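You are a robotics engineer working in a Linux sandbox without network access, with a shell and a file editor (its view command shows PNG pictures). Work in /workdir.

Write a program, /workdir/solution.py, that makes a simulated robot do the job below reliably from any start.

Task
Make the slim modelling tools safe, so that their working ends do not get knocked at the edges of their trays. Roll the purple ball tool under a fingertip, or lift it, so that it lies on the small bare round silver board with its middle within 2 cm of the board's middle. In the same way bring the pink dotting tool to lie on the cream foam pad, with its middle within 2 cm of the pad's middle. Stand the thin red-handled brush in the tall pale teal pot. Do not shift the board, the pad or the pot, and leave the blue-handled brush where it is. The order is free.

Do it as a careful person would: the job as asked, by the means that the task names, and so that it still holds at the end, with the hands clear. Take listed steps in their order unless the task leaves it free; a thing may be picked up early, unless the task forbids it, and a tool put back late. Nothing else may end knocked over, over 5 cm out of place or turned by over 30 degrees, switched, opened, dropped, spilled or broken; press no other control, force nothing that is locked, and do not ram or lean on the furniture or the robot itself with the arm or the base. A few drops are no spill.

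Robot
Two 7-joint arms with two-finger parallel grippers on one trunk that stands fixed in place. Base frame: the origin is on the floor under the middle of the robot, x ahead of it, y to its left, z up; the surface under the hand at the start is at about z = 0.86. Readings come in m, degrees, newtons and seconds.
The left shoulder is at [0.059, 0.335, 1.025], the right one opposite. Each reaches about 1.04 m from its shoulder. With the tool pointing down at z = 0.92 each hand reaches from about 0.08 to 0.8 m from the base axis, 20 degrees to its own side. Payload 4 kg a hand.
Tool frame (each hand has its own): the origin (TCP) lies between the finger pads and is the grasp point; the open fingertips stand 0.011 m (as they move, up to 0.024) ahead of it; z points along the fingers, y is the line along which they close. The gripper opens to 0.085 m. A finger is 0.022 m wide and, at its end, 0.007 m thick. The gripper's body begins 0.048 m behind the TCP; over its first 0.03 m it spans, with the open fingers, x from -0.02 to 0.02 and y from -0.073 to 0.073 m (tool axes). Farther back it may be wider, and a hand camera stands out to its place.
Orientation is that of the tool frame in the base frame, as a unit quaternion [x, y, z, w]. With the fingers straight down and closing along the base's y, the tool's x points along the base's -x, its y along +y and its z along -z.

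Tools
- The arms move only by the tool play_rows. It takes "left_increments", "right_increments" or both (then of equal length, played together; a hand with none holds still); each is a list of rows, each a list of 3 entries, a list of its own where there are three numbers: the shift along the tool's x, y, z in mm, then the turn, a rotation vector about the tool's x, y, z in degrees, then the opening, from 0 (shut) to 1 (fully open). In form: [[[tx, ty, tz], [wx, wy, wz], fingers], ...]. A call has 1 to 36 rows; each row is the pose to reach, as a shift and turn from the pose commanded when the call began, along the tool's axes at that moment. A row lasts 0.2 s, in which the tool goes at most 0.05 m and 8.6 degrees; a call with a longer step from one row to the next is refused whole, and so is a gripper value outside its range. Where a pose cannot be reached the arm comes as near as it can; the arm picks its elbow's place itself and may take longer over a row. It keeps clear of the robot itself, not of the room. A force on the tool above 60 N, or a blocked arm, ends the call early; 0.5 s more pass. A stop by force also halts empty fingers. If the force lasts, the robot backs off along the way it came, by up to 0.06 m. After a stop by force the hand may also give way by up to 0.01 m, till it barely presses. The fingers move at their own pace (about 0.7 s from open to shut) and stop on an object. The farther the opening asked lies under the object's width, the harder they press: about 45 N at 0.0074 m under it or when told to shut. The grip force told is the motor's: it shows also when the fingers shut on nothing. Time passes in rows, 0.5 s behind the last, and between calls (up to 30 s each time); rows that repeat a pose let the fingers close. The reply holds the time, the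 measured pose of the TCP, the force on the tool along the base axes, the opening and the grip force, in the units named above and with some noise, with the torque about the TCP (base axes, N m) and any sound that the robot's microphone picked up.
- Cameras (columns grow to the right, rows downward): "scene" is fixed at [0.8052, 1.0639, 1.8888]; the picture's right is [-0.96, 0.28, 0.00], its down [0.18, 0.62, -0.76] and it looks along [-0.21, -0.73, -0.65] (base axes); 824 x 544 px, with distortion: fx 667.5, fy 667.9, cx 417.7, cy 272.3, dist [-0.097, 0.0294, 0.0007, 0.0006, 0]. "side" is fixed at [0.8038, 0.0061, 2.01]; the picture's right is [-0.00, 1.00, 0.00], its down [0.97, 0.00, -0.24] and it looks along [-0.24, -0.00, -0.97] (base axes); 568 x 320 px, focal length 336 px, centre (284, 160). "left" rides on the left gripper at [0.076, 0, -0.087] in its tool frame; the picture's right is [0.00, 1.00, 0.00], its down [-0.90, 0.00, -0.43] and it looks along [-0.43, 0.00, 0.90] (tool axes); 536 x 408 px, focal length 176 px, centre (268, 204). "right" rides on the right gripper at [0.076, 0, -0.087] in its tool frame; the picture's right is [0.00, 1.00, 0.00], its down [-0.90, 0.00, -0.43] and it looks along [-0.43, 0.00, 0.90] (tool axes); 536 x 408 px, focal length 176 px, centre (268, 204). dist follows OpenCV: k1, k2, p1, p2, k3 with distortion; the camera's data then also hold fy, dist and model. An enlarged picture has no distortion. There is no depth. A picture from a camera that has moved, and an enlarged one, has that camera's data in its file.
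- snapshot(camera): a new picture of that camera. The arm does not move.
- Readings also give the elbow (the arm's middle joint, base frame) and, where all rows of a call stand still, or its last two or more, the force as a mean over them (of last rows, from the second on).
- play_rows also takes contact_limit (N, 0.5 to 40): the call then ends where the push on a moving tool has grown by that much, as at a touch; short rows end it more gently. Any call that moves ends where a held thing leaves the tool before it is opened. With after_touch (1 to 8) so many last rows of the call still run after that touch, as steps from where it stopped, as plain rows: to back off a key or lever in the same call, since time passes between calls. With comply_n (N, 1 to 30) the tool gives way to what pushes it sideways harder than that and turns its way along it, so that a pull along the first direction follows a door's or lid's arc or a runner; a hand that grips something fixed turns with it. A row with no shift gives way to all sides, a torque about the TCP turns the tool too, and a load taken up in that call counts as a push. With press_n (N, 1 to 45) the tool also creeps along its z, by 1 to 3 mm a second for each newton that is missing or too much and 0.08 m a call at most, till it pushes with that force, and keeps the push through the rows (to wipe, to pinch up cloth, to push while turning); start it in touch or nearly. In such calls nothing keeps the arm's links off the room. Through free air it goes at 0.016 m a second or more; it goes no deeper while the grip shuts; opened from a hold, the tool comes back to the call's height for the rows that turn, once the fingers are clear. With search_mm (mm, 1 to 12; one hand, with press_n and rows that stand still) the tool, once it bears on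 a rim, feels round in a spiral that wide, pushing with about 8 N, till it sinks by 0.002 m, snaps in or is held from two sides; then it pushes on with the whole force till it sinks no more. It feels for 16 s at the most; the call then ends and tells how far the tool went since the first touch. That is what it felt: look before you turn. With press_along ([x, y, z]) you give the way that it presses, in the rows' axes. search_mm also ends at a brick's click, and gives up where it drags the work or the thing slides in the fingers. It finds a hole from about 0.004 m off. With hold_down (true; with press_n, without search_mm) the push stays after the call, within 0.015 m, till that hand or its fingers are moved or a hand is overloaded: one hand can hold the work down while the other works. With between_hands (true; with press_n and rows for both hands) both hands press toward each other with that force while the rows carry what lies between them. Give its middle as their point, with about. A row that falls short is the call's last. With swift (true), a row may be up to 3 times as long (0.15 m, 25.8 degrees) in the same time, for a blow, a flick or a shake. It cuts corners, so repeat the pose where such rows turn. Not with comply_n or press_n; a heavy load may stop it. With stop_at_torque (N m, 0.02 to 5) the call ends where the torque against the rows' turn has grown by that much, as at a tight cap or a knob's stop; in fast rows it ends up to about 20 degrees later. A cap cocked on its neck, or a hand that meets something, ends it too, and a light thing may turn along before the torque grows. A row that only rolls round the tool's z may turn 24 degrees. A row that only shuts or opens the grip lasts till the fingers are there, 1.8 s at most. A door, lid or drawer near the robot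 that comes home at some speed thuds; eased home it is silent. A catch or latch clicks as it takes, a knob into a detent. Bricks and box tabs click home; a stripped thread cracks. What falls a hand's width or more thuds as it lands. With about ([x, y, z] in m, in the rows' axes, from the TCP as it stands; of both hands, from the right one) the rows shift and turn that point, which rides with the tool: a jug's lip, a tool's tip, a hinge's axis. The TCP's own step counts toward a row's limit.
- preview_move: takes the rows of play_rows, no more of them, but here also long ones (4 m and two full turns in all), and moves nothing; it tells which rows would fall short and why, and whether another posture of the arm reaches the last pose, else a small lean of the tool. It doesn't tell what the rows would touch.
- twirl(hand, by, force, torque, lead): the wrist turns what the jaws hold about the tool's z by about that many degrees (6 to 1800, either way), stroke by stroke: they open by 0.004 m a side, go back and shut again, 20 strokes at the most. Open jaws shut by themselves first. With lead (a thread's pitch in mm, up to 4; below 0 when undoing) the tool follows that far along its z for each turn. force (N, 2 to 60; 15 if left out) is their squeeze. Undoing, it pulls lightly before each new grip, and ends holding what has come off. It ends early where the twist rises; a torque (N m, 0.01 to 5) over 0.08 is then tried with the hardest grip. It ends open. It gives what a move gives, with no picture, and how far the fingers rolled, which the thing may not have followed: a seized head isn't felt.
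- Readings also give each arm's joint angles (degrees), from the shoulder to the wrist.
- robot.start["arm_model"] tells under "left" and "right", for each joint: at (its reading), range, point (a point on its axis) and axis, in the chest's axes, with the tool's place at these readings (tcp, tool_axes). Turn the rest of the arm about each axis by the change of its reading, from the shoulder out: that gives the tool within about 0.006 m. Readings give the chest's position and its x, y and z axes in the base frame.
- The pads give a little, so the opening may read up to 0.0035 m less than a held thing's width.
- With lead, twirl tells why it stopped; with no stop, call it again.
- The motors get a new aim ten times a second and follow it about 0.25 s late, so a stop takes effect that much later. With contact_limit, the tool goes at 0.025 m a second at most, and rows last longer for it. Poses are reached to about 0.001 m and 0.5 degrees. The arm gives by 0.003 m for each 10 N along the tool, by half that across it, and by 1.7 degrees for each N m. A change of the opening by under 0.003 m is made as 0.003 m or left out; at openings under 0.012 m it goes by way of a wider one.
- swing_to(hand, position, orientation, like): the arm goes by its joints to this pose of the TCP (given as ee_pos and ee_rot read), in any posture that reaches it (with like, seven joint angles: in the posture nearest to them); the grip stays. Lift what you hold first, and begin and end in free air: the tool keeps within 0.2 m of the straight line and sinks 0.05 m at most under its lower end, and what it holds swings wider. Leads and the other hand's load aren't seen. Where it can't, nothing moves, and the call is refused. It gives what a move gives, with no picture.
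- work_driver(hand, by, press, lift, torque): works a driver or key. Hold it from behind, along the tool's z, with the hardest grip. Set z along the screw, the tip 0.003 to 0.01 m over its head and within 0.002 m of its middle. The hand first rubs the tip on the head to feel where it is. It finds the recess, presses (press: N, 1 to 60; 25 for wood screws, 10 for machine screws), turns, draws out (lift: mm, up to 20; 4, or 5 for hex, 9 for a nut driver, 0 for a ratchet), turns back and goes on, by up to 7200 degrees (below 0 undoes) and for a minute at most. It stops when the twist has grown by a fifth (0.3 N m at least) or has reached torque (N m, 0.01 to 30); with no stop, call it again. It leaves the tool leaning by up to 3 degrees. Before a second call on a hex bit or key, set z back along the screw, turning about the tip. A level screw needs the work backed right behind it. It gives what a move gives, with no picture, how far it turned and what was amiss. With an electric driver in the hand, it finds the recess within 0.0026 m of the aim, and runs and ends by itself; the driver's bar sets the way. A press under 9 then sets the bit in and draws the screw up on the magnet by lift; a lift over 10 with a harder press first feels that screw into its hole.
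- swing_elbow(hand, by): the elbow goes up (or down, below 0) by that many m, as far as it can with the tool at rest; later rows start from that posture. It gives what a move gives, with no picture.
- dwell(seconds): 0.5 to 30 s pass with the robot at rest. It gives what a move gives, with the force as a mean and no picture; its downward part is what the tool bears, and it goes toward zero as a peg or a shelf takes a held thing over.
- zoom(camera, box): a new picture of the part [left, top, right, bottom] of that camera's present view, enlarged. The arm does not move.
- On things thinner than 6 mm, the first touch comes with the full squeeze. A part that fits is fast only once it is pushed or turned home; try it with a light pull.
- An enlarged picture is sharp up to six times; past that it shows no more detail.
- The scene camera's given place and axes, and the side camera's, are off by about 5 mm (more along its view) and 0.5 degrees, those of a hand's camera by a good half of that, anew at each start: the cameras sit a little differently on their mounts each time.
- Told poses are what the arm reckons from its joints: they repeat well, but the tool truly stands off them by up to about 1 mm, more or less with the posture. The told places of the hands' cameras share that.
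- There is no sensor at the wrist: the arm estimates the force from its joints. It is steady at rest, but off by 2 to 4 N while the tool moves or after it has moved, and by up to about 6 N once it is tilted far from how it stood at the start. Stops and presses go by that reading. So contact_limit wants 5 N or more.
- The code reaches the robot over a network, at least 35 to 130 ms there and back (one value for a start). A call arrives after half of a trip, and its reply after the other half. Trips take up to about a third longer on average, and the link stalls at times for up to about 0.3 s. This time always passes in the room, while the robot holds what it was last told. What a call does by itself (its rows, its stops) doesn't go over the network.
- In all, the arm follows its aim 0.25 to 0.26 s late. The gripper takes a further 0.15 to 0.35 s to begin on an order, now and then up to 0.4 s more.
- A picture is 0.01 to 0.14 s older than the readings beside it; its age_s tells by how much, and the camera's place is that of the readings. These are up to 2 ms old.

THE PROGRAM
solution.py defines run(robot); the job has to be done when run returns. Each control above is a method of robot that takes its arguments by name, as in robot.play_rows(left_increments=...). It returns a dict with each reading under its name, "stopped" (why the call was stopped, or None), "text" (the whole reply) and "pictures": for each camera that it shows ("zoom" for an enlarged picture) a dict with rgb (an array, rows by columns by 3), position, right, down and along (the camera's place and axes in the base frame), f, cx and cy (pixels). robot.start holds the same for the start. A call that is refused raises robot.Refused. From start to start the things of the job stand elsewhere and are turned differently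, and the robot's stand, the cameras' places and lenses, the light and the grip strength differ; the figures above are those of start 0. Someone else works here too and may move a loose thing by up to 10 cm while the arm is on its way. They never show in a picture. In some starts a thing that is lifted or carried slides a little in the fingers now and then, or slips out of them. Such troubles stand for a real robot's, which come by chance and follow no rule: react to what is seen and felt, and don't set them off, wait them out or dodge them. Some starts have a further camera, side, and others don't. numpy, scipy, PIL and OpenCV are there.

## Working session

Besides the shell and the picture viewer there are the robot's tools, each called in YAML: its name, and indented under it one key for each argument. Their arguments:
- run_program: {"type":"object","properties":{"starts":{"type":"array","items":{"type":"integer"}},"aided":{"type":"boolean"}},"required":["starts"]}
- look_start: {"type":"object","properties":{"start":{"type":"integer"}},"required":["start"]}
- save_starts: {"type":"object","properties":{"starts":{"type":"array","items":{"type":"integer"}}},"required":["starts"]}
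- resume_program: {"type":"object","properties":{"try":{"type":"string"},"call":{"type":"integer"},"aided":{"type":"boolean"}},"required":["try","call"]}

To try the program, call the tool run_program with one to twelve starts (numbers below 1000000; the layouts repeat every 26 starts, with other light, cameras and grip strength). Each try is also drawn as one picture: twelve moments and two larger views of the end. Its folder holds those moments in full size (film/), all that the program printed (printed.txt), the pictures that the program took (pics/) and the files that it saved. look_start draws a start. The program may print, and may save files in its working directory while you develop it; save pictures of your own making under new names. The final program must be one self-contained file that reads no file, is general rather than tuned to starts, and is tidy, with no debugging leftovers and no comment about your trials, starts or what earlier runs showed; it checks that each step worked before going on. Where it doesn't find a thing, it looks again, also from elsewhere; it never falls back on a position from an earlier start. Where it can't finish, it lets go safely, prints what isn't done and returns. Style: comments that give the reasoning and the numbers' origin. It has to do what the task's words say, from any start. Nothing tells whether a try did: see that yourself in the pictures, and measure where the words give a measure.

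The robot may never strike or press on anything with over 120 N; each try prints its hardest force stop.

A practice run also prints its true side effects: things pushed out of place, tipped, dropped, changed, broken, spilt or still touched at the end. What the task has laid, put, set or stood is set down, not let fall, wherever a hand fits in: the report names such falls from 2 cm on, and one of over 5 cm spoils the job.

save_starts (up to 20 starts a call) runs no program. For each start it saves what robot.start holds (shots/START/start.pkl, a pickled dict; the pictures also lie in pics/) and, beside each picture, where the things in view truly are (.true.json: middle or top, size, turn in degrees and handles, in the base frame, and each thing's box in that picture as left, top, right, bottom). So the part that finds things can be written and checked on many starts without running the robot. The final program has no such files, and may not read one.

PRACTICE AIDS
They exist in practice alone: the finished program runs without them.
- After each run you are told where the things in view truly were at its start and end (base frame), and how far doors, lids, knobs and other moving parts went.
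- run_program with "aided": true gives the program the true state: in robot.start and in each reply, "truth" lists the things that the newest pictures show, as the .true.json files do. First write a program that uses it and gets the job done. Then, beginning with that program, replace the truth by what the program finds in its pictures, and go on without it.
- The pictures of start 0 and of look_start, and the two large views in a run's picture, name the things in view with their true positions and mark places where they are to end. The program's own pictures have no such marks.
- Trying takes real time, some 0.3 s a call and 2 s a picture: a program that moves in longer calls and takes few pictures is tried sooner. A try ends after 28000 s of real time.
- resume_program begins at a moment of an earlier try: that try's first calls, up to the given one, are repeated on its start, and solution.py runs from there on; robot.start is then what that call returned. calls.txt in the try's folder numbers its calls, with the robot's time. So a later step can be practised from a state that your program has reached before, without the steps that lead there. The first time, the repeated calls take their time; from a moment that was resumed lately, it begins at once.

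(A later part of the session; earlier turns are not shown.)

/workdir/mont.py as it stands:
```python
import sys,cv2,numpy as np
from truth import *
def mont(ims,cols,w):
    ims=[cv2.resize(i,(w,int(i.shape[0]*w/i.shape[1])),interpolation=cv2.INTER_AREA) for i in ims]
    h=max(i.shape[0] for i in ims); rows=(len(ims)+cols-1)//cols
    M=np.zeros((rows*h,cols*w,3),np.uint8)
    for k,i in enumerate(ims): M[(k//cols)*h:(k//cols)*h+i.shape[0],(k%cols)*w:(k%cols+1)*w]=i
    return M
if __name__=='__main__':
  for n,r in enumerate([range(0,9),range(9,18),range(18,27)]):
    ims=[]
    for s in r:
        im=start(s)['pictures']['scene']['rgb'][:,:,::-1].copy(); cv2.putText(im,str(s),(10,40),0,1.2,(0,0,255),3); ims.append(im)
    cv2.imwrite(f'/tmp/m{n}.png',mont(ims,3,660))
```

View /workdir/runs/020_start121/film.png

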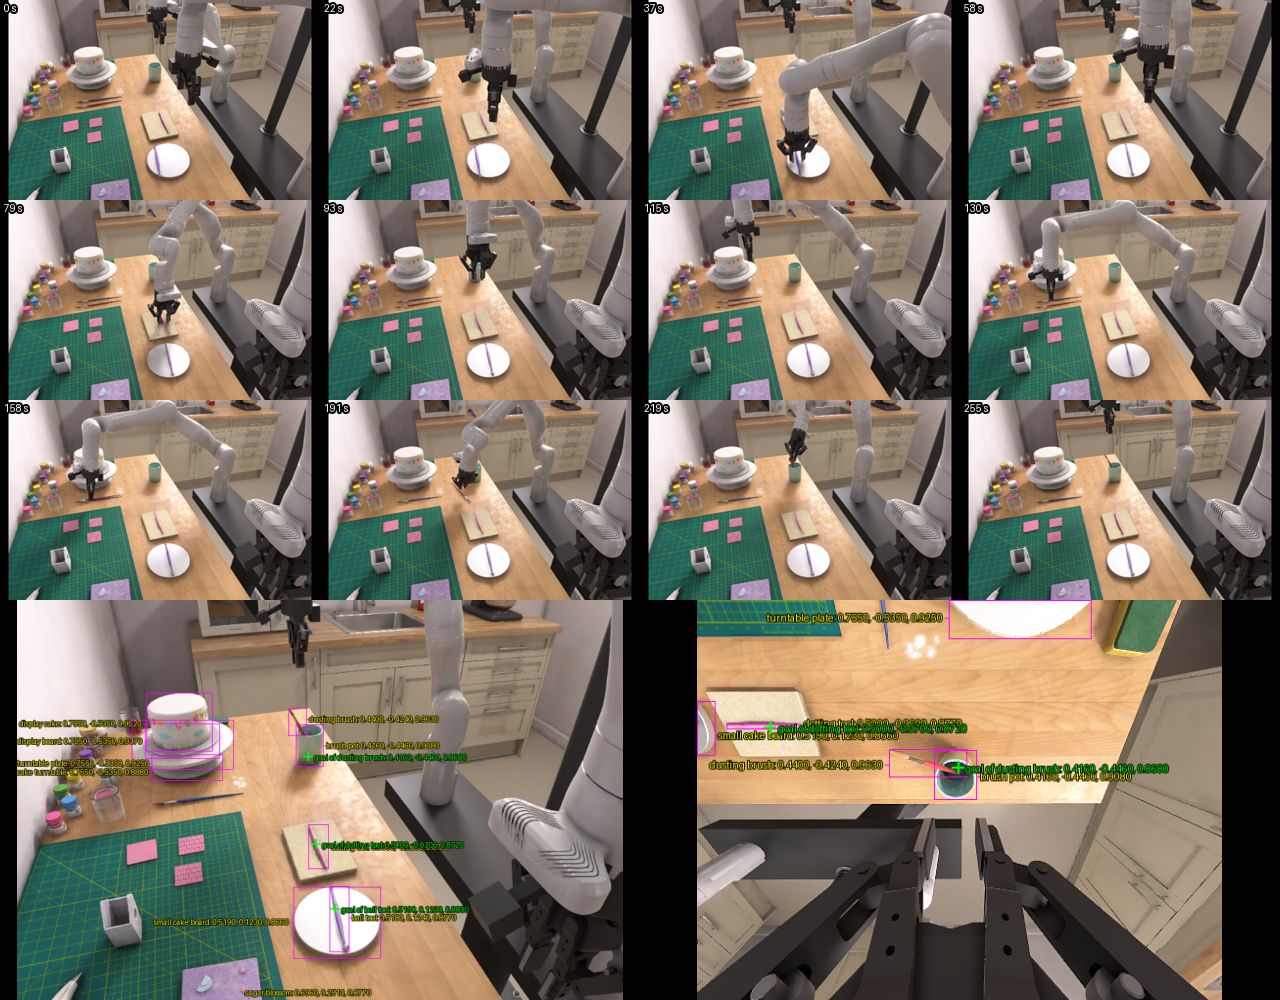

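View /workdir/runs/020_start122/film.png

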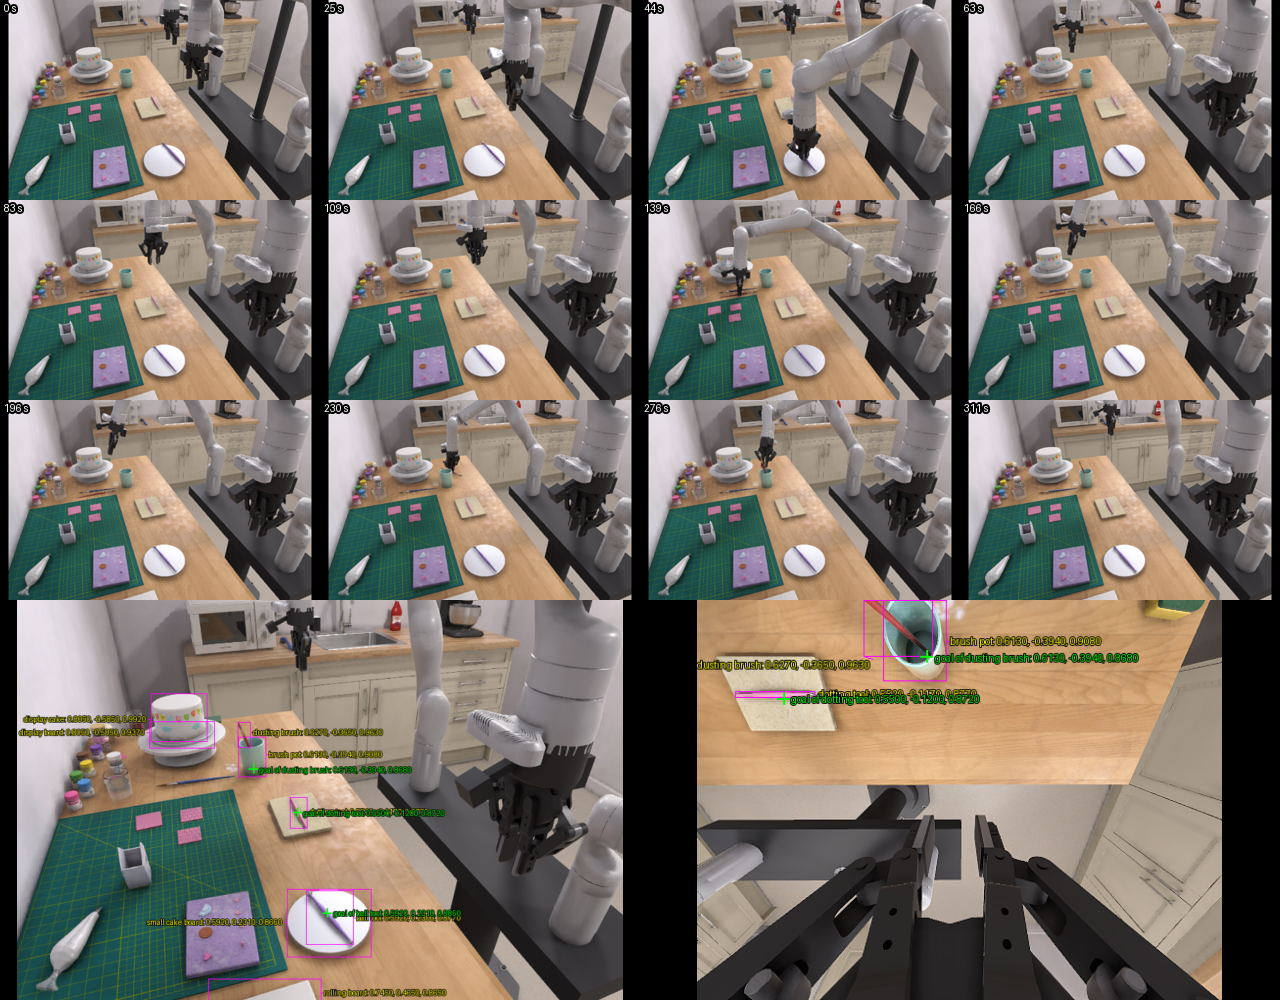

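```bash
cd /workdir && for d in runs/021_*; do echo "== $d"; cat $d/printed.txt; done; cut -c1-150 runs/020_start122/calls.txt | sed -n 1,180p
```

```text
== runs/021_start123
== runs/021_start124
== runs/021_start125
== runs/021_start126
== runs/021_start127
== runs/021_start128
== runs/021_start129
1 1.7 s play_rows
2 8.9 s swing_to
3 16.7 s swing_to
4 18.9 s preview_move
5 21.4 s play_rows
6 21.5 s zoom
7 24.8 s play_rows
8 28.1 s play_rows
9 30.3 s play_rows
10 30.4 s zoom
11 31.9 s play_rows
12 35.9 s play_rows
13 37.5 s play_rows
14 38.9 s play_rows
15 40.4 s play_rows
16 40.5 s zoom
17 44.0 s play_rows
18 45.6 s play_rows
19 47.0 s play_rows
20 49.2 s play_rows
21 49.2 s preview_move
22 52.6 s play_rows
23 52.7 s zoom
24 57.0 s play_rows
25 59.0 s swing_to
26 59.0 s preview_move
27 61.8 s play_rows
28 61.9 s zoom
29 63.5 s preview_move
30 65.0 s play_rows
31 65.1 s zoom
32 66.6 s preview_move
33 68.6 s play_rows
34 68.8 s zoom
35 72.2 s preview_move
36 75.6 s play_rows
37 75.7 s zoom
38 79.7 s play_rows
39 83.3 s play_rows
40 85.5 s play_rows
41 85.5 s zoom
42 87.0 s play_rows
43 91.2 s play_rows
44 92.8 s play_rows
45 94.2 s play_rows
46 95.7 s play_rows
47 95.8 s zoom
48 100.5 s play_rows
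49 102.1 s play_rows
50 103.5 s play_rows
51 105.6 s play_rows
52 105.7 s preview_move
53 109.3 s play_rows
54 109.3 s zoom
55 113.5 s preview_move
56 116.3 s play_rows
57 116.4 s zoom
58 116.8 s snapshot
59 119.2 s preview_move
60 121.2 s play_rows
61 121.3 s zoom
62 122.8 s snapshot
63 126.2 s preview_move
64 128.3 s preview_move
65 129.5 s play_rows
66 131.0 s play_rows
67 133.4 s play_rows
68 133.5 s zoom
69 135.1 s play_rows
70 139.3 s play_rows
71 141.0 s play_rows
72 142.4 s play_rows
73 143.8 s play_rows
74 145.0 s play_rows
75 146.3 s play_rows
76 149.7 s play_rows
77 151.3 s play_rows
78 152.7 s play_rows
79 155.1 s play_rows
80 155.1 s preview_move
81 157.1 s play_rows
82 157.2 s zoom
83 157.7 s snapshot
84 157.8 s preview_move
85 159.7 s play_rows
86 159.8 s zoom
87 161.3 s snapshot
88 163.2 s preview_move
89 165.0 s preview_move
90 166.1 s play_rows
91 167.6 s play_rows
92 170.0 s play_rows
93 170.1 s zoom
94 171.7 s play_rows
95 175.9 s play_rows
96 177.4 s play_rows
97 178.8 s play_rows
98 180.2 s play_rows
99 181.4 s play_rows
100 182.8 s play_rows
101 186.1 s play_rows
102 187.7 s play_rows
103 189.1 s play_rows
104 191.5 s play_rows
105 191.5 s preview_move
106 193.7 s play_rows
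107 193.8 s zoom
108 194.3 s snapshot
109 194.4 s preview_move
110 196.4 s play_rows
111 196.4 s zoom
112 197.8 s snapshot
113 199.6 s preview_move
114 201.7 s preview_move
115 202.9 s play_rows
116 204.3 s play_rows
117 206.7 s play_rows
118 206.8 s zoom
119 208.4 s play_rows
120 212.4 s play_rows
121 214.0 s play_rows
122 215.4 s play_rows
123 218.5 s play_rows
124 222.3 s play_rows
125 225.3 s play_rows
126 228.6 s play_rows
127 230.4 s play_rows
128 231.8 s play_rows
129 234.2 s play_rows
130 234.2 s preview_move
131 237.2 s play_rows
132 237.3 s zoom
133 237.7 s snapshot
134 237.8 s preview_move
135 240.2 s play_rows
136 240.2 s zoom
137 241.6 s snapshot
138 242.1 s preview_move
139 243.2 s play_rows
140 245.8 s play_rows
141 248.2 s play_rows
142 248.3 s zoom
143 249.7 s play_rows
144 253.7 s play_rows
145 255.3 s play_rows
146 255.4 s snapshot
147 256.8 s play_rows
148 259.8 s play_rows
149 264.0 s play_rows
150 264.1 s snapshot
151 264.5 s zoom
152 266.3 s play_rows
153 269.5 s play_rows
154 275.6 s play_rows
155 275.7 s zoom
156 277.5 s play_rows
157 278.8 s play_rows
158 280.8 s play_rows
159 283.4 s play_rows
160 283.5 s preview_move
161 288.5 s play_rows
162 288.6 s zoom
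163 290.1 s play_rows
164 291.9 s swing_to
165 292.0 s preview_move
166 294.6 s play_rows
167 294.7 s zoom
168 296.7 s play_rows
169 298.7 s swing_to
170 298.7 s preview_move
171 301.9 s play_rows
172 302.0 s zoom
173 304.4 s preview_move
174 307.1 s play_rows
175 307.2 s zoom
176 308.8 s play_rows
177 310.6 s swing_to
```

```bash
cd /workdir && ls runs/020_start121/pics | wc -l && ls runs/020_start121/pics | grep png | tr '\n' ' ' && cat zs.py && grep -n "slipped out of the fingers" -B12 -A6 solution.py | sed -n 1,120p
```

```text
70
000_left.png 000_right.png 000_scene.png 000_side.png 010_zoom.png 015_zoom.png 022_zoom.png 031_zoom.png 038_zoom.png 043_zoom.png 050_zoom.png 059_zoom.png 063_zoom.png 064_right.png 068_zoom.png 069_right.png 076_zoom.png 086_zoom.png 087_right.png 091_zoom.png 092_right.png 099_zoom.png 116_zoom.png 117_right.png 120_zoom.png 121_right.png 127_zoom.png 131_right.png 136_right.png 137_zoom.png 142_zoom.png 150_zoom.png 155_zoom.png 161_zoom.png 164_zoom.png import sys,glob,cv2
from mont import mont
from lg import rundir; d=rundir(sys.argv[1])
fs=sorted(f for f in glob.glob(d+'/pics/*.png') if not f.split('/')[-1].startswith('000'))
if len(sys.argv)>2: fs=fs[int(sys.argv[2]):int(sys.argv[3]) if len(sys.argv)>3 else None]
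ims=[]
for f in fs:
    im=cv2.imread(f); im=cv2.copyMakeBorder(im,0,max(0,408-im.shape[0]),0,max(0,536-im.shape[1]),cv2.BORDER_CONSTANT)
    cv2.putText(im,f.split('/')[-1][:-4],(5,25),0,.9,(0,0,255),2); ims.append(im)
cols=5 if len(ims)>12 else 4 if len(ims)>6 else 3
cv2.imwrite('/tmp/z.png',mont(ims,cols,1600//cols)); print(len(fs))
509-        """Go straight to a pose, easing in and out; returns why it was stopped, if it was.  The
510-        middle rows are 1.5 times the mean, so `step` and 5.5 degrees keep within a row's limits."""
511-        start = self.pose
512-        count = self.steps(start, end, step, 5.5)
513-        calls = -(-count // 30)
514-        time = np.linspace(0, 1, -(-count // calls) + 1)[1:]
515-        for call in range(calls):
516-            poses = self.between(start, end, (call + time * time * (3 - 2 * time)) / calls)
517-            # The arm follows a quarter of a second late: two rows more let it settle.
518-            was_holding = self.holding
519-            self.reading = self.robot.play_rows(**self.rows(poses + poses[-1:] * 2), **options)
520-            if was_holding and not self.holding:
521:                raise Trouble("it slipped out of the fingers")
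522-            if self.reading["stopped"]:
523-                break
524-        return self.reading["stopped"]
525-
526-    def move(self, *poses):
527-        """Go through free air from pose to pose."""
```

run_program:
  starts: [1001,2002,3003,4004,5005,6006,7007,8008,9009,10011,20023,30037]

```text
start 1001: the program ran to its end; ended at 210 s after 119 calls; force stops 0; side effects: none; picture: runs/022_start1001/film.png
truly, at the start (base frame, m): ball tool middle [0.426, 0.34, 0.877], turned 37.0 degrees; small cake board middle [0.451, 0.309, 0.866], turned 37.0 degrees; dotting tool middle [0.394, 0.007, 0.877], turned -90.0 degrees; cream drying pad top [0.45, 0.03, 0.872], turned -90.0 degrees; dusting brush middle [0.69, -0.195, 0.865], turned 1.0 degrees; brush pot top [0.396, -0.271, 0.868], turned 65.0 degrees; brush pot middle [0.396, -0.271, 0.908], turned 65.0 degrees; drying pad middle [0.45, 0.03, 0.866], turned -90.0 degrees; sugar bird middle [0.707, 0.293, 0.877], turned -82.0 degrees; drying pad middle [0.685, 0.345, 0.869], turned -94.0 degrees; sugar disc middle [0.71, 0.347, 0.876], turned -90.0 degrees; sugar heart middle [0.712, 0.4, 0.876], turned -102.0 degrees
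truly, at the end (base frame, m): ball tool middle [0.45, 0.31, 0.877], turned 38.0 degrees; small cake board middle [0.451, 0.309, 0.866], turned 37.0 degrees; dotting tool middle [0.45, 0.028, 0.877], turned -90.0 degrees; cream drying pad top [0.45, 0.03, 0.872], turned -90.0 degrees; dusting brush middle [0.401, -0.24, 0.963], turned 83.0 degrees; brush pot top [0.396, -0.271, 0.868], turned 65.0 degrees; display cake middle [0.705, -0.435, 0.992], turned -90.0 degrees; brush pot middle [0.396, -0.271, 0.908], turned 65.0 degrees; display board middle [0.705, -0.435, 0.937], turned -90.0 degrees; turntable plate middle [0.705, -0.435, 0.925], turned to -0.0 degrees (shut 0.0, open 360.0); gum paste sheet middle [0.64, 0.56, 0.872]; sponge middle [0.61, -0.64, 0.876]; cake turntable middle [0.705, -0.435, 0.888], turned -90.0 degrees; drying pad middle [0.685, 0.345, 0.869], turned -94.0 degrees; rolling board middle [0.645, 0.615, 0.865], turned -88.0 degrees; sugar heart middle [0.712, 0.4, 0.876], turned -102.0 degrees
truly, parts that move: turntable plate turns from 0 (shut) to 360 (open) degrees: -0 at the start, -0 to -0 on the way, -0 at the end

start 2002: the program ran to its end; ended at 216 s after 119 calls; force stops 0; side effects: none; picture: runs/022_start2002/film.png
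truly, at the start (base frame, m): ball tool middle [0.529, 0.396, 0.877], turned -40.0 degrees; small cake board middle [0.504, 0.365, 0.866], turned -40.0 degrees; dotting tool middle [0.505, 0.03, 0.877], turned -90.0 degrees; cream drying pad top [0.55, 0.03, 0.872], turned -90.0 degrees; dusting brush middle [0.79, -0.195, 0.865], turned 1.0 degrees; brush pot top [0.456, -0.37, 0.868], turned -10.0 degrees; drying pad middle [0.55, 0.03, 0.866], turned -90.0 degrees; brush pot middle [0.456, -0.37, 0.908], turned -10.0 degrees
truly, at the end (base frame, m): ball tool middle [0.502, 0.368, 0.877], turned -40.0 degrees; small cake board middle [0.504, 0.365, 0.866], turned -40.0 degrees; dotting tool middle [0.549, 0.03, 0.877], turned -90.0 degrees; cream drying pad top [0.55, 0.03, 0.872], turned -90.0 degrees; dusting brush middle [0.463, -0.401, 0.963], turned -75.0 degrees; brush pot top [0.456, -0.37, 0.868], turned -10.0 degrees; brush pot middle [0.456, -0.37, 0.908], turned -10.0 degrees; display cake middle [0.805, -0.435, 0.992], turned -90.0 degrees; display board middle [0.805, -0.435, 0.937], turned -90.0 degrees; gum paste sheet middle [0.74, 0.56, 0.872]; turntable plate middle [0.805, -0.435, 0.925], turned to -0.0 degrees (shut 0.0, open 360.0); sponge middle [0.71, -0.64, 0.876]
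truly, parts that move: turntable plate turns from 0 (shut) to 360 (open) degrees: -0 at the start, -0 to -0 on the way, -0 at the end

start 3003: the program ran to its end; ended at 212 s after 119 calls; force stops 0; side effects: none; picture: runs/022_start3003/film.png
truly, at the start (base frame, m): ball tool middle [0.426, 0.34, 0.877], turned 37.0 degrees; small cake board middle [0.451, 0.309, 0.866], turned 37.0 degrees; dotting tool middle [0.394, 0.007, 0.877], turned -90.0 degrees; cream drying pad top [0.45, 0.03, 0.872], turned -90.0 degrees; dusting brush middle [0.69, -0.195, 0.865], turned 1.0 degrees; brush pot top [0.396, -0.271, 0.868], turned 65.0 degrees; brush pot middle [0.396, -0.271, 0.908], turned 65.0 degrees; drying pad middle [0.45, 0.03, 0.866], turned -90.0 degrees; glue brush middle [0.685, -0.235, 0.865], turned -2.0 degrees; sugar roof panel middle [0.71, -0.06, 0.865], turned -90.0 degrees; display cake middle [0.705, -0.435, 0.992], turned -90.0 degrees; sugar roof panel middle [0.72, 0.03, 0.865], turned -90.0 degrees; display board middle [0.705, -0.435, 0.937], turned -90.0 degrees; turntable plate middle [0.705, -0.435, 0.925], turned to -0.0 degrees (shut 0.0, open 360.0)
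truly, at the end (base frame, m): ball tool middle [0.448, 0.309, 0.877], turned 37.0 degrees; small cake board middle [0.451, 0.309, 0.866], turned 37.0 degrees; dotting tool middle [0.447, 0.027, 0.877], turned -91.0 degrees; cream drying pad top [0.45, 0.03, 0.872], turned -90.0 degrees; dusting brush middle [0.4, -0.239, 0.963], turned 81.0 degrees; brush pot top [0.396, -0.271, 0.868], turned 65.0 degrees; display cake middle [0.705, -0.435, 0.992], turned -90.0 degrees; brush pot middle [0.396, -0.271, 0.908], turned 65.0 degrees; display board middle [0.705, -0.435, 0.937], turned -90.0 degrees; turntable plate middle [0.705, -0.435, 0.925], turned to -0.0 degrees (shut 0.0, open 360.0); gum paste sheet middle [0.64, 0.56, 0.872]; sponge middle [0.61, -0.64, 0.876]; cake turntable middle [0.705, -0.435, 0.888], turned -90.0 degrees; drying pad middle [0.685, 0.345, 0.869], turned -94.0 degrees; rolling board middle [0.645, 0.615, 0.865], turned -89.0 degrees; sugar heart middle [0.712, 0.4, 0.876], turned -102.0 degrees
truly, parts that move: turntable plate turns from 0 (shut) to 360 (open) degrees: -0 at the start, -0 to -0 on the way, -0 at the end

start 4004: the program ran to its end; ended at 218 s after 120 calls; force stops 0; side effects: none; picture: runs/022_start4004/film.png
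truly, at the start (base frame, m): ball tool middle [0.529, 0.396, 0.877], turned -40.0 degrees; small cake board middle [0.504, 0.365, 0.866], turned -40.0 degrees; dotting tool middle [0.505, 0.03, 0.877], turned -90.0 degrees; cream drying pad top [0.55, 0.03, 0.872], turned -90.0 degrees; dusting brush middle [0.79, -0.195, 0.865], turned 1.0 degrees; brush pot top [0.456, -0.37, 0.868], turned -10.0 degrees; brush pot middle [0.456, -0.37, 0.908], turned -10.0 degrees; drying pad middle [0.55, 0.03, 0.866], turned -90.0 degrees; sugar blossom middle [0.745, 0.285, 0.877], turned -90.0 degrees; sugar blossom middle [0.748, 0.318, 0.877], turned -67.0 degrees; sugar blossom middle [0.746, 0.351, 0.877], turned -44.0 degrees; sugar bird middle [0.807, 0.293, 0.877], turned -82.0 degrees
truly, at the end (base frame, m): ball tool middle [0.503, 0.364, 0.877], turned -39.0 degrees; small cake board middle [0.504, 0.365, 0.866], turned -40.0 degrees; dotting tool middle [0.549, 0.027, 0.877], turned -90.0 degrees; cream drying pad top [0.55, 0.03, 0.872], turned -90.0 degrees; dusting brush middle [0.464, -0.401, 0.963], turned -74.0 degrees; brush pot top [0.456, -0.37, 0.868], turned -10.0 degrees; brush pot middle [0.456, -0.37, 0.908], turned -10.0 degrees; display cake middle [0.805, -0.435, 0.992], turned -90.0 degrees; display board middle [0.805, -0.435, 0.937], turned -90.0 degrees; sugar blossom middle [0.746, 0.351, 0.877], turned -44.0 degrees; gum paste sheet middle [0.74, 0.56, 0.872]; turntable plate middle [0.805, -0.435, 0.925], turned to -0.0 degrees (shut 0.0, open 360.0); sponge middle [0.71, -0.64, 0.876]; sugar blossom middle [0.748, 0.318, 0.877], turned -67.0 degrees; sugar blossom middle [0.745, 0.285, 0.877], turned -90.0 degrees
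truly, parts that move: turntable plate turns from 0 (shut) to 360 (open) degrees: -0 at the start, -0 to -0 on the way, -0 at the end

start 5005: the program ran to its end; ended at 208 s after 120 calls; force stops 0; side effects: none; picture: runs/022_start5005/film.png
truly, at the start (base frame, m): ball tool middle [0.426, 0.34, 0.877], turned 37.0 degrees; small cake board middle [0.451, 0.309, 0.866], turned 37.0 degrees; dotting tool middle [0.394, 0.007, 0.877], turned -90.0 degrees; cream drying pad top [0.45, 0.03, 0.872], turned -90.0 degrees; dusting brush middle [0.69, -0.195, 0.865], turned 1.0 degrees; brush pot top [0.396, -0.271, 0.868], turned 65.0 degrees; brush pot middle [0.396, -0.271, 0.908], turned 65.0 degrees; drying pad middle [0.45, 0.03, 0.866], turned -90.0 degrees; sugar blossom middle [0.645, 0.285, 0.877], turned -90.0 degrees; sugar blossom middle [0.648, 0.318, 0.877], turned -67.0 degrees; sugar blossom middle [0.646, 0.351, 0.877], turned -44.0 degrees; glue brush middle [0.685, -0.235, 0.865], turned -2.0 degrees; sugar perch middle [0.652, 0.395, 0.88], turned -90.0 degrees; sugar roof panel middle [0.71, -0.06, 0.865], turned -90.0 degrees; drying pad middle [0.685, 0.345, 0.869], turned -94.0 degrees; display cake middle [0.705, -0.435, 0.992], turned -90.0 degrees
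truly, at the end (base frame, m): ball tool middle [0.446, 0.308, 0.877], turned 37.0 degrees; small cake board middle [0.451, 0.309, 0.866], turned 37.0 degrees; dotting tool middle [0.448, 0.031, 0.877], turned -91.0 degrees; cream drying pad top [0.45, 0.03, 0.872], turned -90.0 degrees; dusting brush middle [0.4, -0.239, 0.963], turned 80.0 degrees; brush pot top [0.396, -0.271, 0.868], turned 65.0 degrees; display cake middle [0.705, -0.435, 0.992], turned -90.0 degrees; brush pot middle [0.396, -0.271, 0.908], turned 65.0 degrees; display board middle [0.705, -0.435, 0.937], turned -90.0 degrees; turntable plate middle [0.705, -0.435, 0.925], turned to -0.0 degrees (shut 0.0, open 360.0); sugar perch middle [0.652, 0.395, 0.88], turned -90.0 degrees; sugar blossom middle [0.646, 0.351, 0.877], turned -44.0 degrees; gum paste sheet middle [0.64, 0.56, 0.872]; sugar blossom middle [0.648, 0.318, 0.877], turned -67.0 degrees; sponge middle [0.61, -0.64, 0.876]; sugar blossom middle [0.645, 0.285, 0.877], turned -90.0 degrees
truly, parts that move: turntable plate turns from 0 (shut) to 360 (open) degrees: -0 at the start, -0 to -0 on the way, -0 at the end

start 6006: the program ran to its end; ended at 204 s after 119 calls; force stops 0; side effects: none; picture: runs/022_start6006/film.png
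truly, at the start (base frame, m): ball tool middle [0.529, 0.396, 0.877], turned -40.0 degrees; small cake board middle [0.504, 0.365, 0.866], turned -40.0 degrees; dotting tool middle [0.505, 0.03, 0.877], turned -90.0 degrees; cream drying pad top [0.55, 0.03, 0.872], turned -90.0 degrees; dusting brush middle [0.79, -0.195, 0.865], turned 1.0 degrees; brush pot top [0.456, -0.37, 0.868], turned -10.0 degrees; drying pad middle [0.55, 0.03, 0.866], turned -90.0 degrees; brush pot middle [0.456, -0.37, 0.908], turned -10.0 degrees; sugar blossom middle [0.745, 0.285, 0.877], turned -90.0 degrees; sugar blossom middle [0.748, 0.318, 0.877], turned -67.0 degrees; sugar blossom middle [0.746, 0.351, 0.877], turned -44.0 degrees
truly, at the end (base frame, m): ball tool middle [0.504, 0.365, 0.877], turned -39.0 degrees; small cake board middle [0.504, 0.365, 0.866], turned -40.0 degrees; dotting tool middle [0.553, 0.028, 0.877], turned -90.0 degrees; cream drying pad top [0.55, 0.03, 0.872], turned -90.0 degrees; dusting brush middle [0.464, -0.401, 0.963], turned -74.0 degrees; brush pot top [0.456, -0.37, 0.868], turned -10.0 degrees; brush pot middle [0.456, -0.37, 0.908], turned -10.0 degrees; display cake middle [0.805, -0.435, 0.992], turned -90.0 degrees; display board middle [0.805, -0.435, 0.937], turned -90.0 degrees; sugar blossom middle [0.746, 0.351, 0.877], turned -44.0 degrees; gum paste sheet middle [0.74, 0.56, 0.872]; turntable plate middle [0.805, -0.435, 0.925], turned to -0.0 degrees (shut 0.0, open 360.0); sponge middle [0.71, -0.64, 0.876]; sugar blossom middle [0.748, 0.318, 0.877], turned -67.0 degrees; sugar blossom middle [0.745, 0.285, 0.877], turned -90.0 degrees
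truly, parts that move: turntable plate turns from 0 (shut) to 360 (open) degrees: -0 at the start, -0 to -0 on the way, -0 at the end

start 7007: the program ran to its end; ended at 208 s after 118 calls; force stops 0; side effects: none; picture: runs/022_start7007/film.png
truly, at the start (base frame, m): ball tool middle [0.426, 0.34, 0.877], turned 37.0 degrees; small cake board middle [0.451, 0.309, 0.866], turned 37.0 degrees; dotting tool middle [0.394, 0.007, 0.877], turned -90.0 degrees; cream drying pad top [0.45, 0.03, 0.872], turned -90.0 degrees; dusting brush middle [0.69, -0.195, 0.865], turned 1.0 degrees; brush pot top [0.396, -0.271, 0.868], turned 65.0 degrees; brush pot middle [0.396, -0.271, 0.908], turned 65.0 degrees; drying pad middle [0.45, 0.03, 0.866], turned -90.0 degrees; sugar bird middle [0.707, 0.293, 0.877], turned -82.0 degrees; drying pad middle [0.685, 0.345, 0.869], turned -94.0 degrees; sugar disc middle [0.71, 0.347, 0.876], turned -90.0 degrees
truly, at the end (base frame, m): ball tool middle [0.446, 0.308, 0.877], turned 37.0 degrees; small cake board middle [0.451, 0.309, 0.866], turned 37.0 degrees; dotting tool middle [0.447, 0.029, 0.877], turned -90.0 degrees; cream drying pad top [0.45, 0.03, 0.872], turned -90.0 degrees; dusting brush middle [0.401, -0.24, 0.963], turned 82.0 degrees; brush pot top [0.396, -0.271, 0.868], turned 65.0 degrees; display cake middle [0.705, -0.435, 0.992], turned -90.0 degrees; brush pot middle [0.396, -0.271, 0.908], turned 65.0 degrees; display board middle [0.705, -0.435, 0.937], turned -90.0 degrees; turntable plate middle [0.705, -0.435, 0.925], turned to -0.0 degrees (shut 0.0, open 360.0); gum paste sheet middle [0.64, 0.56, 0.872]; sponge middle [0.61, -0.64, 0.876]; cake turntable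 middle [0.705, -0.435, 0.888], turned -90.0 degrees; drying pad middle [0.685, 0.345, 0.869], turned -94.0 degrees; rolling board middle [0.645, 0.615, 0.865], turned -89.0 degrees; sugar disc middle [0.71, 0.347, 0.876], turned -90.0 degrees
truly, parts that move: turntable plate turns from 0 (shut) to 360 (open) degrees: -0 at the start, -0 to -0 on the way, -0 at the end

start 8008: the program ran to its end; ended at 215 s after 120 calls; force stops 0; side effects: none; picture: runs/022_start8008/film.png
truly, at the start (base frame, m): ball tool middle [0.529, 0.396, 0.877], turned -40.0 degrees; small cake board middle [0.504, 0.365, 0.866], turned -40.0 degrees; dotting tool middle [0.505, 0.03, 0.877], turned -90.0 degrees; cream drying pad top [0.55, 0.03, 0.872], turned -90.0 degrees; dusting brush middle [0.79, -0.195, 0.865], turned 1.0 degrees; brush pot top [0.456, -0.37, 0.868], turned -10.0 degrees; brush pot middle [0.456, -0.37, 0.908], turned -10.0 degrees; drying pad middle [0.55, 0.03, 0.866], turned -90.0 degrees; sugar blossom middle [0.745, 0.285, 0.877], turned -90.0 degrees; sugar blossom middle [0.748, 0.318, 0.877], turned -67.0 degrees; sugar blossom middle [0.746, 0.351, 0.877], turned -44.0 degrees
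truly, at the end (base frame, m): ball tool middle [0.502, 0.365, 0.877], turned -40.0 degrees; small cake board middle [0.504, 0.365, 0.866], turned -40.0 degrees; dotting tool middle [0.548, 0.029, 0.877], turned -90.0 degrees; cream drying pad top [0.55, 0.03, 0.872], turned -90.0 degrees; dusting brush middle [0.462, -0.401, 0.963], turned -76.0 degrees; brush pot top [0.456, -0.37, 0.868], turned -10.0 degrees; brush pot middle [0.456, -0.37, 0.908], turned -10.0 degrees; display cake middle [0.805, -0.435, 0.992], turned -90.0 degrees; display board middle [0.805, -0.435, 0.937], turned -90.0 degrees; sugar blossom middle [0.746, 0.351, 0.877], turned -44.0 degrees; gum paste sheet middle [0.74, 0.56, 0.872]; turntable plate middle [0.805, -0.435, 0.925], turned to -0.0 degrees (shut 0.0, open 360.0); sponge middle [0.71, -0.64, 0.876]; sugar blossom middle [0.748, 0.318, 0.877], turned -67.0 degrees; sugar blossom middle [0.745, 0.285, 0.877], turned -90.0 degrees
truly, parts that move: turntable plate turns from 0 (shut) to 360 (open) degrees: -0 at the start, -0 to -0 on the way, -0 at the end

start 9009: the program ran to its end; ended at 205 s after 121 calls; force stops 0; side effects: none; picture: runs/022_start9009/film.png
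truly, at the start (base frame, m): ball tool middle [0.426, 0.34, 0.877], turned 37.0 degrees; small cake board middle [0.451, 0.309, 0.866], turned 37.0 degrees; dotting tool middle [0.394, 0.007, 0.877], turned -90.0 degrees; cream drying pad top [0.45, 0.03, 0.872], turned -90.0 degrees; dusting brush middle [0.69, -0.195, 0.865], turned 1.0 degrees; brush pot top [0.396, -0.271, 0.868], turned 65.0 degrees; drying pad middle [0.45, 0.03, 0.866], turned -90.0 degrees; brush pot middle [0.396, -0.271, 0.908], turned 65.0 degrees; sugar blossom middle [0.645, 0.285, 0.877], turned -90.0 degrees; sugar blossom middle [0.648, 0.318, 0.877], turned -67.0 degrees; sugar blossom middle [0.646, 0.351, 0.877], turned -44.0 degrees; sugar bird middle [0.707, 0.293, 0.877], turned -82.0 degrees; drying pad middle [0.685, 0.345, 0.869], turned -94.0 degrees; sugar disc middle [0.71, 0.347, 0.876], turned -90.0 degrees; sugar roof panel middle [0.72, 0.03, 0.865], turned -90.0 degrees; sugar heart middle [0.712, 0.4, 0.876], turned -102.0 degrees
truly, at the end (base frame, m): ball tool middle [0.45, 0.308, 0.877], turned 37.0 degrees; small cake board middle [0.451, 0.309, 0.866], turned 37.0 degrees; dotting tool middle [0.453, 0.027, 0.877], turned -89.0 degrees; cream drying pad top [0.45, 0.03, 0.872], turned -90.0 degrees; dusting brush middle [0.4, -0.239, 0.963], turned 81.0 degrees; brush pot top [0.396, -0.271, 0.868], turned 65.0 degrees; display cake middle [0.705, -0.435, 0.992], turned -90.0 degrees; brush pot middle [0.396, -0.271, 0.908], turned 65.0 degrees; display board middle [0.705, -0.435, 0.937], turned -90.0 degrees; turntable plate middle [0.705, -0.435, 0.925], turned to -0.0 degrees (shut 0.0, open 360.0); sugar blossom middle [0.646, 0.351, 0.877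], turned -44.0 degrees; gum paste sheet middle [0.64, 0.56, 0.872]; sugar blossom middle [0.648, 0.318, 0.877], turned -67.0 degrees; sponge middle [0.61, -0.64, 0.876]; sugar blossom middle [0.645, 0.285, 0.877], turned -90.0 degrees; cake turntable middle [0.705, -0.435, 0.888], turned -90.0 degrees
truly, parts that move: turntable plate turns from 0 (shut) to 360 (open) degrees: -0 at the start, -0 to -0 on the way, -0 at the end

start 10011: the program ran to its end; ended at 215 s after 120 calls; force stops 0; side effects: none; picture: runs/022_start10011/film.png
truly, at the start (base frame, m): ball tool middle [0.476, 0.209, 0.877], turned -64.0 degrees; small cake board middle [0.44, 0.191, 0.866], turned -64.0 degrees; dotting tool middle [0.403, -0.045, 0.877], turned -90.0 degrees; cream drying pad top [0.45, -0.07, 0.872], turned -90.0 degrees; dusting brush middle [0.696, -0.365, 0.865], turned -180.0 degrees; brush pot top [0.489, -0.441, 0.868], turned -39.0 degrees; drying pad middle [0.45, -0.07, 0.866], turned -90.0 degrees; sugar blossom middle [0.645, 0.185, 0.877], turned -90.0 degrees; sugar blossom middle [0.648, 0.218, 0.877], turned -67.0 degrees; sugar blossom middle [0.646, 0.251, 0.877], turned -44.0 degrees; sugar bird middle [0.707, 0.193, 0.877], turned -82.0 degrees; drying pad middle [0.685, 0.245, 0.869], turned -94.0 degrees; brush pot middle [0.489, -0.441, 0.908], turned -39.0 degrees; sugar disc middle [0.71, 0.247, 0.876], turned -90.0 degrees; sugar roof panel middle [0.72, -0.07, 0.865], turned -90.0 degrees; sugar roof panel middle [0.71, -0.16, 0.865], turned -90.0 degrees
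truly, at the end (base frame, m): ball tool middle [0.438, 0.195, 0.877], turned -65.0 degrees; small cake board middle [0.44, 0.191, 0.866], turned -64.0 degrees; dotting tool middle [0.448, -0.07, 0.877], turned -90.0 degrees; cream drying pad top [0.45, -0.07, 0.872], turned -90.0 degrees; dusting brush middle [0.496, -0.41, 0.963], turned 78.0 degrees; brush pot top [0.489, -0.441, 0.868], turned -39.0 degrees; brush pot middle [0.489, -0.441, 0.908], turned -39.0 degrees; display cake middle [0.705, -0.535, 0.992], turned -90.0 degrees; gum paste sheet middle [0.64, 0.46, 0.872]; display board middle [0.705, -0.535, 0.937], turned -90.0 degrees; turntable plate middle [0.705, -0.535, 0.925], turned to -0.0 degrees (shut 0.0, open 360.0); rolling board middle [0.645, 0.515, 0.865], turned -89.0 degrees; gum paste ball middle [0.65, 0.58, 0.884]; cake turntable middle [0.705, -0.535, 0.888], turned -90.0 degrees; dried paste offcut middle [0.591, 0.674, 0.862], turned -55.0 degrees; sugar blossom middle [0.646, 0.251, 0.877], turned -44.0 degrees
truly, parts that move: turntable plate turns from 0 (shut) to 360 (open) degrees: -0 at the start, -0 to -0 on the way, -0 at the end

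start 20023: the program ran to its end; ended at 216 s after 119 calls; force stops 0; side effects: none; picture: runs/022_start20023/film.png
truly, at the start (base frame, m): ball tool middle [0.543, 0.152, 0.877], turned 180.0 degrees; small cake board middle [0.542, 0.192, 0.866], turned 180.0 degrees; dotting tool middle [0.502, -0.099, 0.877], turned -90.0 degrees; cream drying pad top [0.5, -0.07, 0.872], turned -90.0 degrees; dusting brush middle [0.74, -0.295, 0.865], turned 1.0 degrees; brush pot top [0.494, -0.439, 0.868], turned -20.0 degrees; drying pad middle [0.5, -0.07, 0.866], turned -90.0 degrees; brush pot middle [0.494, -0.439, 0.908], turned -20.0 degrees; sugar blossom middle [0.695, 0.185, 0.877], turned -90.0 degrees; sugar blossom middle [0.698, 0.218, 0.877], turned -67.0 degrees; sugar bird middle [0.757, 0.193, 0.877], turned -82.0 degrees; drying pad middle [0.735, 0.245, 0.869], turned -94.0 degrees; sugar disc middle [0.76, 0.247, 0.876], turned -90.0 degrees; sugar roof panel middle [0.76, -0.16, 0.865], turned -90.0 degrees; glue brush middle [0.735, -0.335, 0.865], turned -2.0 degrees; sugar roof panel middle [0.77, -0.07, 0.865], turned -90.0 degrees
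truly, at the end (base frame, m): ball tool middle [0.541, 0.188, 0.877], turned 180.0 degrees; small cake board middle [0.542, 0.192, 0.866], turned 180.0 degrees; dotting tool middle [0.499, -0.07, 0.877], turned -91.0 degrees; cream drying pad top [0.5, -0.07, 0.872], turned -90.0 degrees; dusting brush middle [0.511, -0.412, 0.962], turned 57.0 degrees; brush pot top [0.494, -0.439, 0.868], turned -20.0 degrees; brush pot middle [0.494, -0.439, 0.908], turned -20.0 degrees; display cake middle [0.755, -0.535, 0.992], turned -90.0 degrees; gum paste sheet middle [0.69, 0.46, 0.872]; display board middle [0.755, -0.535, 0.937], turned -90.0 degrees; rolling board middle [0.695, 0.515, 0.865], turned -89.0 degrees; turntable plate middle [0.755, -0.535, 0.925], turned to -0.0 degrees (shut 0.0, open 360.0); gum paste ball middle [0.7, 0.58, 0.884]; dried paste offcut middle [0.641, 0.674, 0.862], turned -55.0 degrees; cake turntable middle [0.755, -0.535, 0.888], turned -90.0 degrees; glue brush middle [0.735, -0.335, 0.865], turned -2.0 degrees
truly, parts that move: turntable plate turns from 0 (shut) to 360 (open) degrees: -0 at the start, -0 to -0 on the way, -0 at the end

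start 30037: the program ran to its end; ended at 214 s after 121 calls; force stops 0; side effects: none; picture: runs/022_start30037/film.png
truly, at the start (base frame, m): ball tool middle [0.448, 0.2, 0.877], turned 39.0 degrees; small cake board middle [0.474, 0.17, 0.866], turned 39.0 degrees; dotting tool middle [0.425, -0.035, 0.877], turned -90.0 degrees; cream drying pad top [0.45, -0.07, 0.872], turned -90.0 degrees; dusting brush middle [0.552, -0.469, 0.865], turned -84.0 degrees; brush pot top [0.408, -0.299, 0.868], turned -20.0 degrees; brush pot middle [0.408, -0.299, 0.908], turned -20.0 degrees; drying pad middle [0.45, -0.07, 0.866], turned -90.0 degrees; sugar blossom middle [0.645, 0.185, 0.877], turned -90.0 degrees; sugar blossom middle [0.648, 0.218, 0.877], turned -67.0 degrees; glue brush middle [0.685, -0.335, 0.865], turned -2.0 degrees; sugar blossom middle [0.646, 0.251, 0.877], turned -44.0 degrees; sugar roof panel middle [0.71, -0.16, 0.865], turned -90.0 degrees
truly, at the end (base frame, m): ball tool middle [0.472, 0.168, 0.877], turned 39.0 degrees; small cake board middle [0.474, 0.17, 0.866], turned 39.0 degrees; dotting tool middle [0.449, -0.069, 0.877], turned -90.0 degrees; cream drying pad top [0.45, -0.07, 0.872], turned -90.0 degrees; dusting brush middle [0.418, -0.33, 0.963], turned -66.0 degrees; brush pot top [0.408, -0.299, 0.868], turned -20.0 degrees; brush pot middle [0.408, -0.299, 0.908], turned -20.0 degrees; display cake middle [0.705, -0.535, 0.992], turned -90.0 degrees; gum paste sheet middle [0.64, 0.46, 0.872]; display board middle [0.705, -0.535, 0.937], turned -90.0 degrees; turntable plate middle [0.705, -0.535, 0.925], turned to -0.0 degrees (shut 0.0, open 360.0); rolling board middle [0.645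, 0.515, 0.865], turned -89.0 degrees; gum paste ball middle [0.65, 0.58, 0.884]; cake turntable middle [0.705, -0.535, 0.888], turned -90.0 degrees; dried paste offcut middle [0.591, 0.674, 0.862], turned -55.0 degrees; sugar blossom middle [0.646, 0.251, 0.877], turned -44.0 degrees
truly, parts that move: kitchen scale tare button slides from 0 (shut) to 2 (open) mm: -0 at the start, -0 to -0 on the way, -0 at the end; turntable plate turns from 0 (shut) to 360 (open) degrees: -0 at the start, -0 to -0 on the way, -0 at the end
```

```bash
cd /workdir && python zs.py 020_start121 8 26 2>&1 | tail -3; cut -c1-100 runs/020_start121/calls.txt | sed -n 55,110p | tr '\n' ';'
```

```text
18
55 115.3 s preview_move;56 116.0 s preview_move;57 117.2 s play_rows;58 118.7 s play_rows;59 121.1 s play_rows;60 121.2 s zoom;61 122.8 s play_rows;62 126.8 s play_rows;63 128.6 s play_rows;64 129.9 s play_rows;65 132.2 s play_rows;66 132.3 s preview_move;67 135.9 s play_rows;68 135.9 s zoom;69 136.4 s snapshot;70 136.5 s preview_move;71 139.7 s play_rows;72 139.8 s zoom;73 141.2 s snapshot;74 142.7 s preview_move;75 143.4 s preview_move;76 144.9 s play_rows;77 146.3 s play_rows;78 148.7 s play_rows;79 148.8 s zoom;80 150.5 s play_rows;81 154.6 s play_rows;82 156.2 s play_rows;83 157.6 s play_rows;84 159.0 s play_rows;85 163.7 s play_rows;86 165.1 s play_rows;87 168.5 s play_rows;88 170.1 s play_rows;89 171.4 s play_rows;90 173.8 s play_rows;91 173.9 s preview_move;92 179.4 s play_rows;93 179.5 s zoom;94 180.0 s snapshot;95 180.0 s preview_move;96 182.0 s play_rows;97 182.1 s zoom;98 183.4 s snapshot;99 183.8 s preview_move;100 184.9 s play_rows;101 188.7 s play_rows;102 191.1 s play_rows;103 191.2 s zoom;104 192.9 s play_rows;105 196.9 s play_rows;106 198.4 s play_rows;107 198.5 s snapshot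;108 199.9 s play_rows;109 202.9 s play_rows;110 207.1 s play_rows;
```

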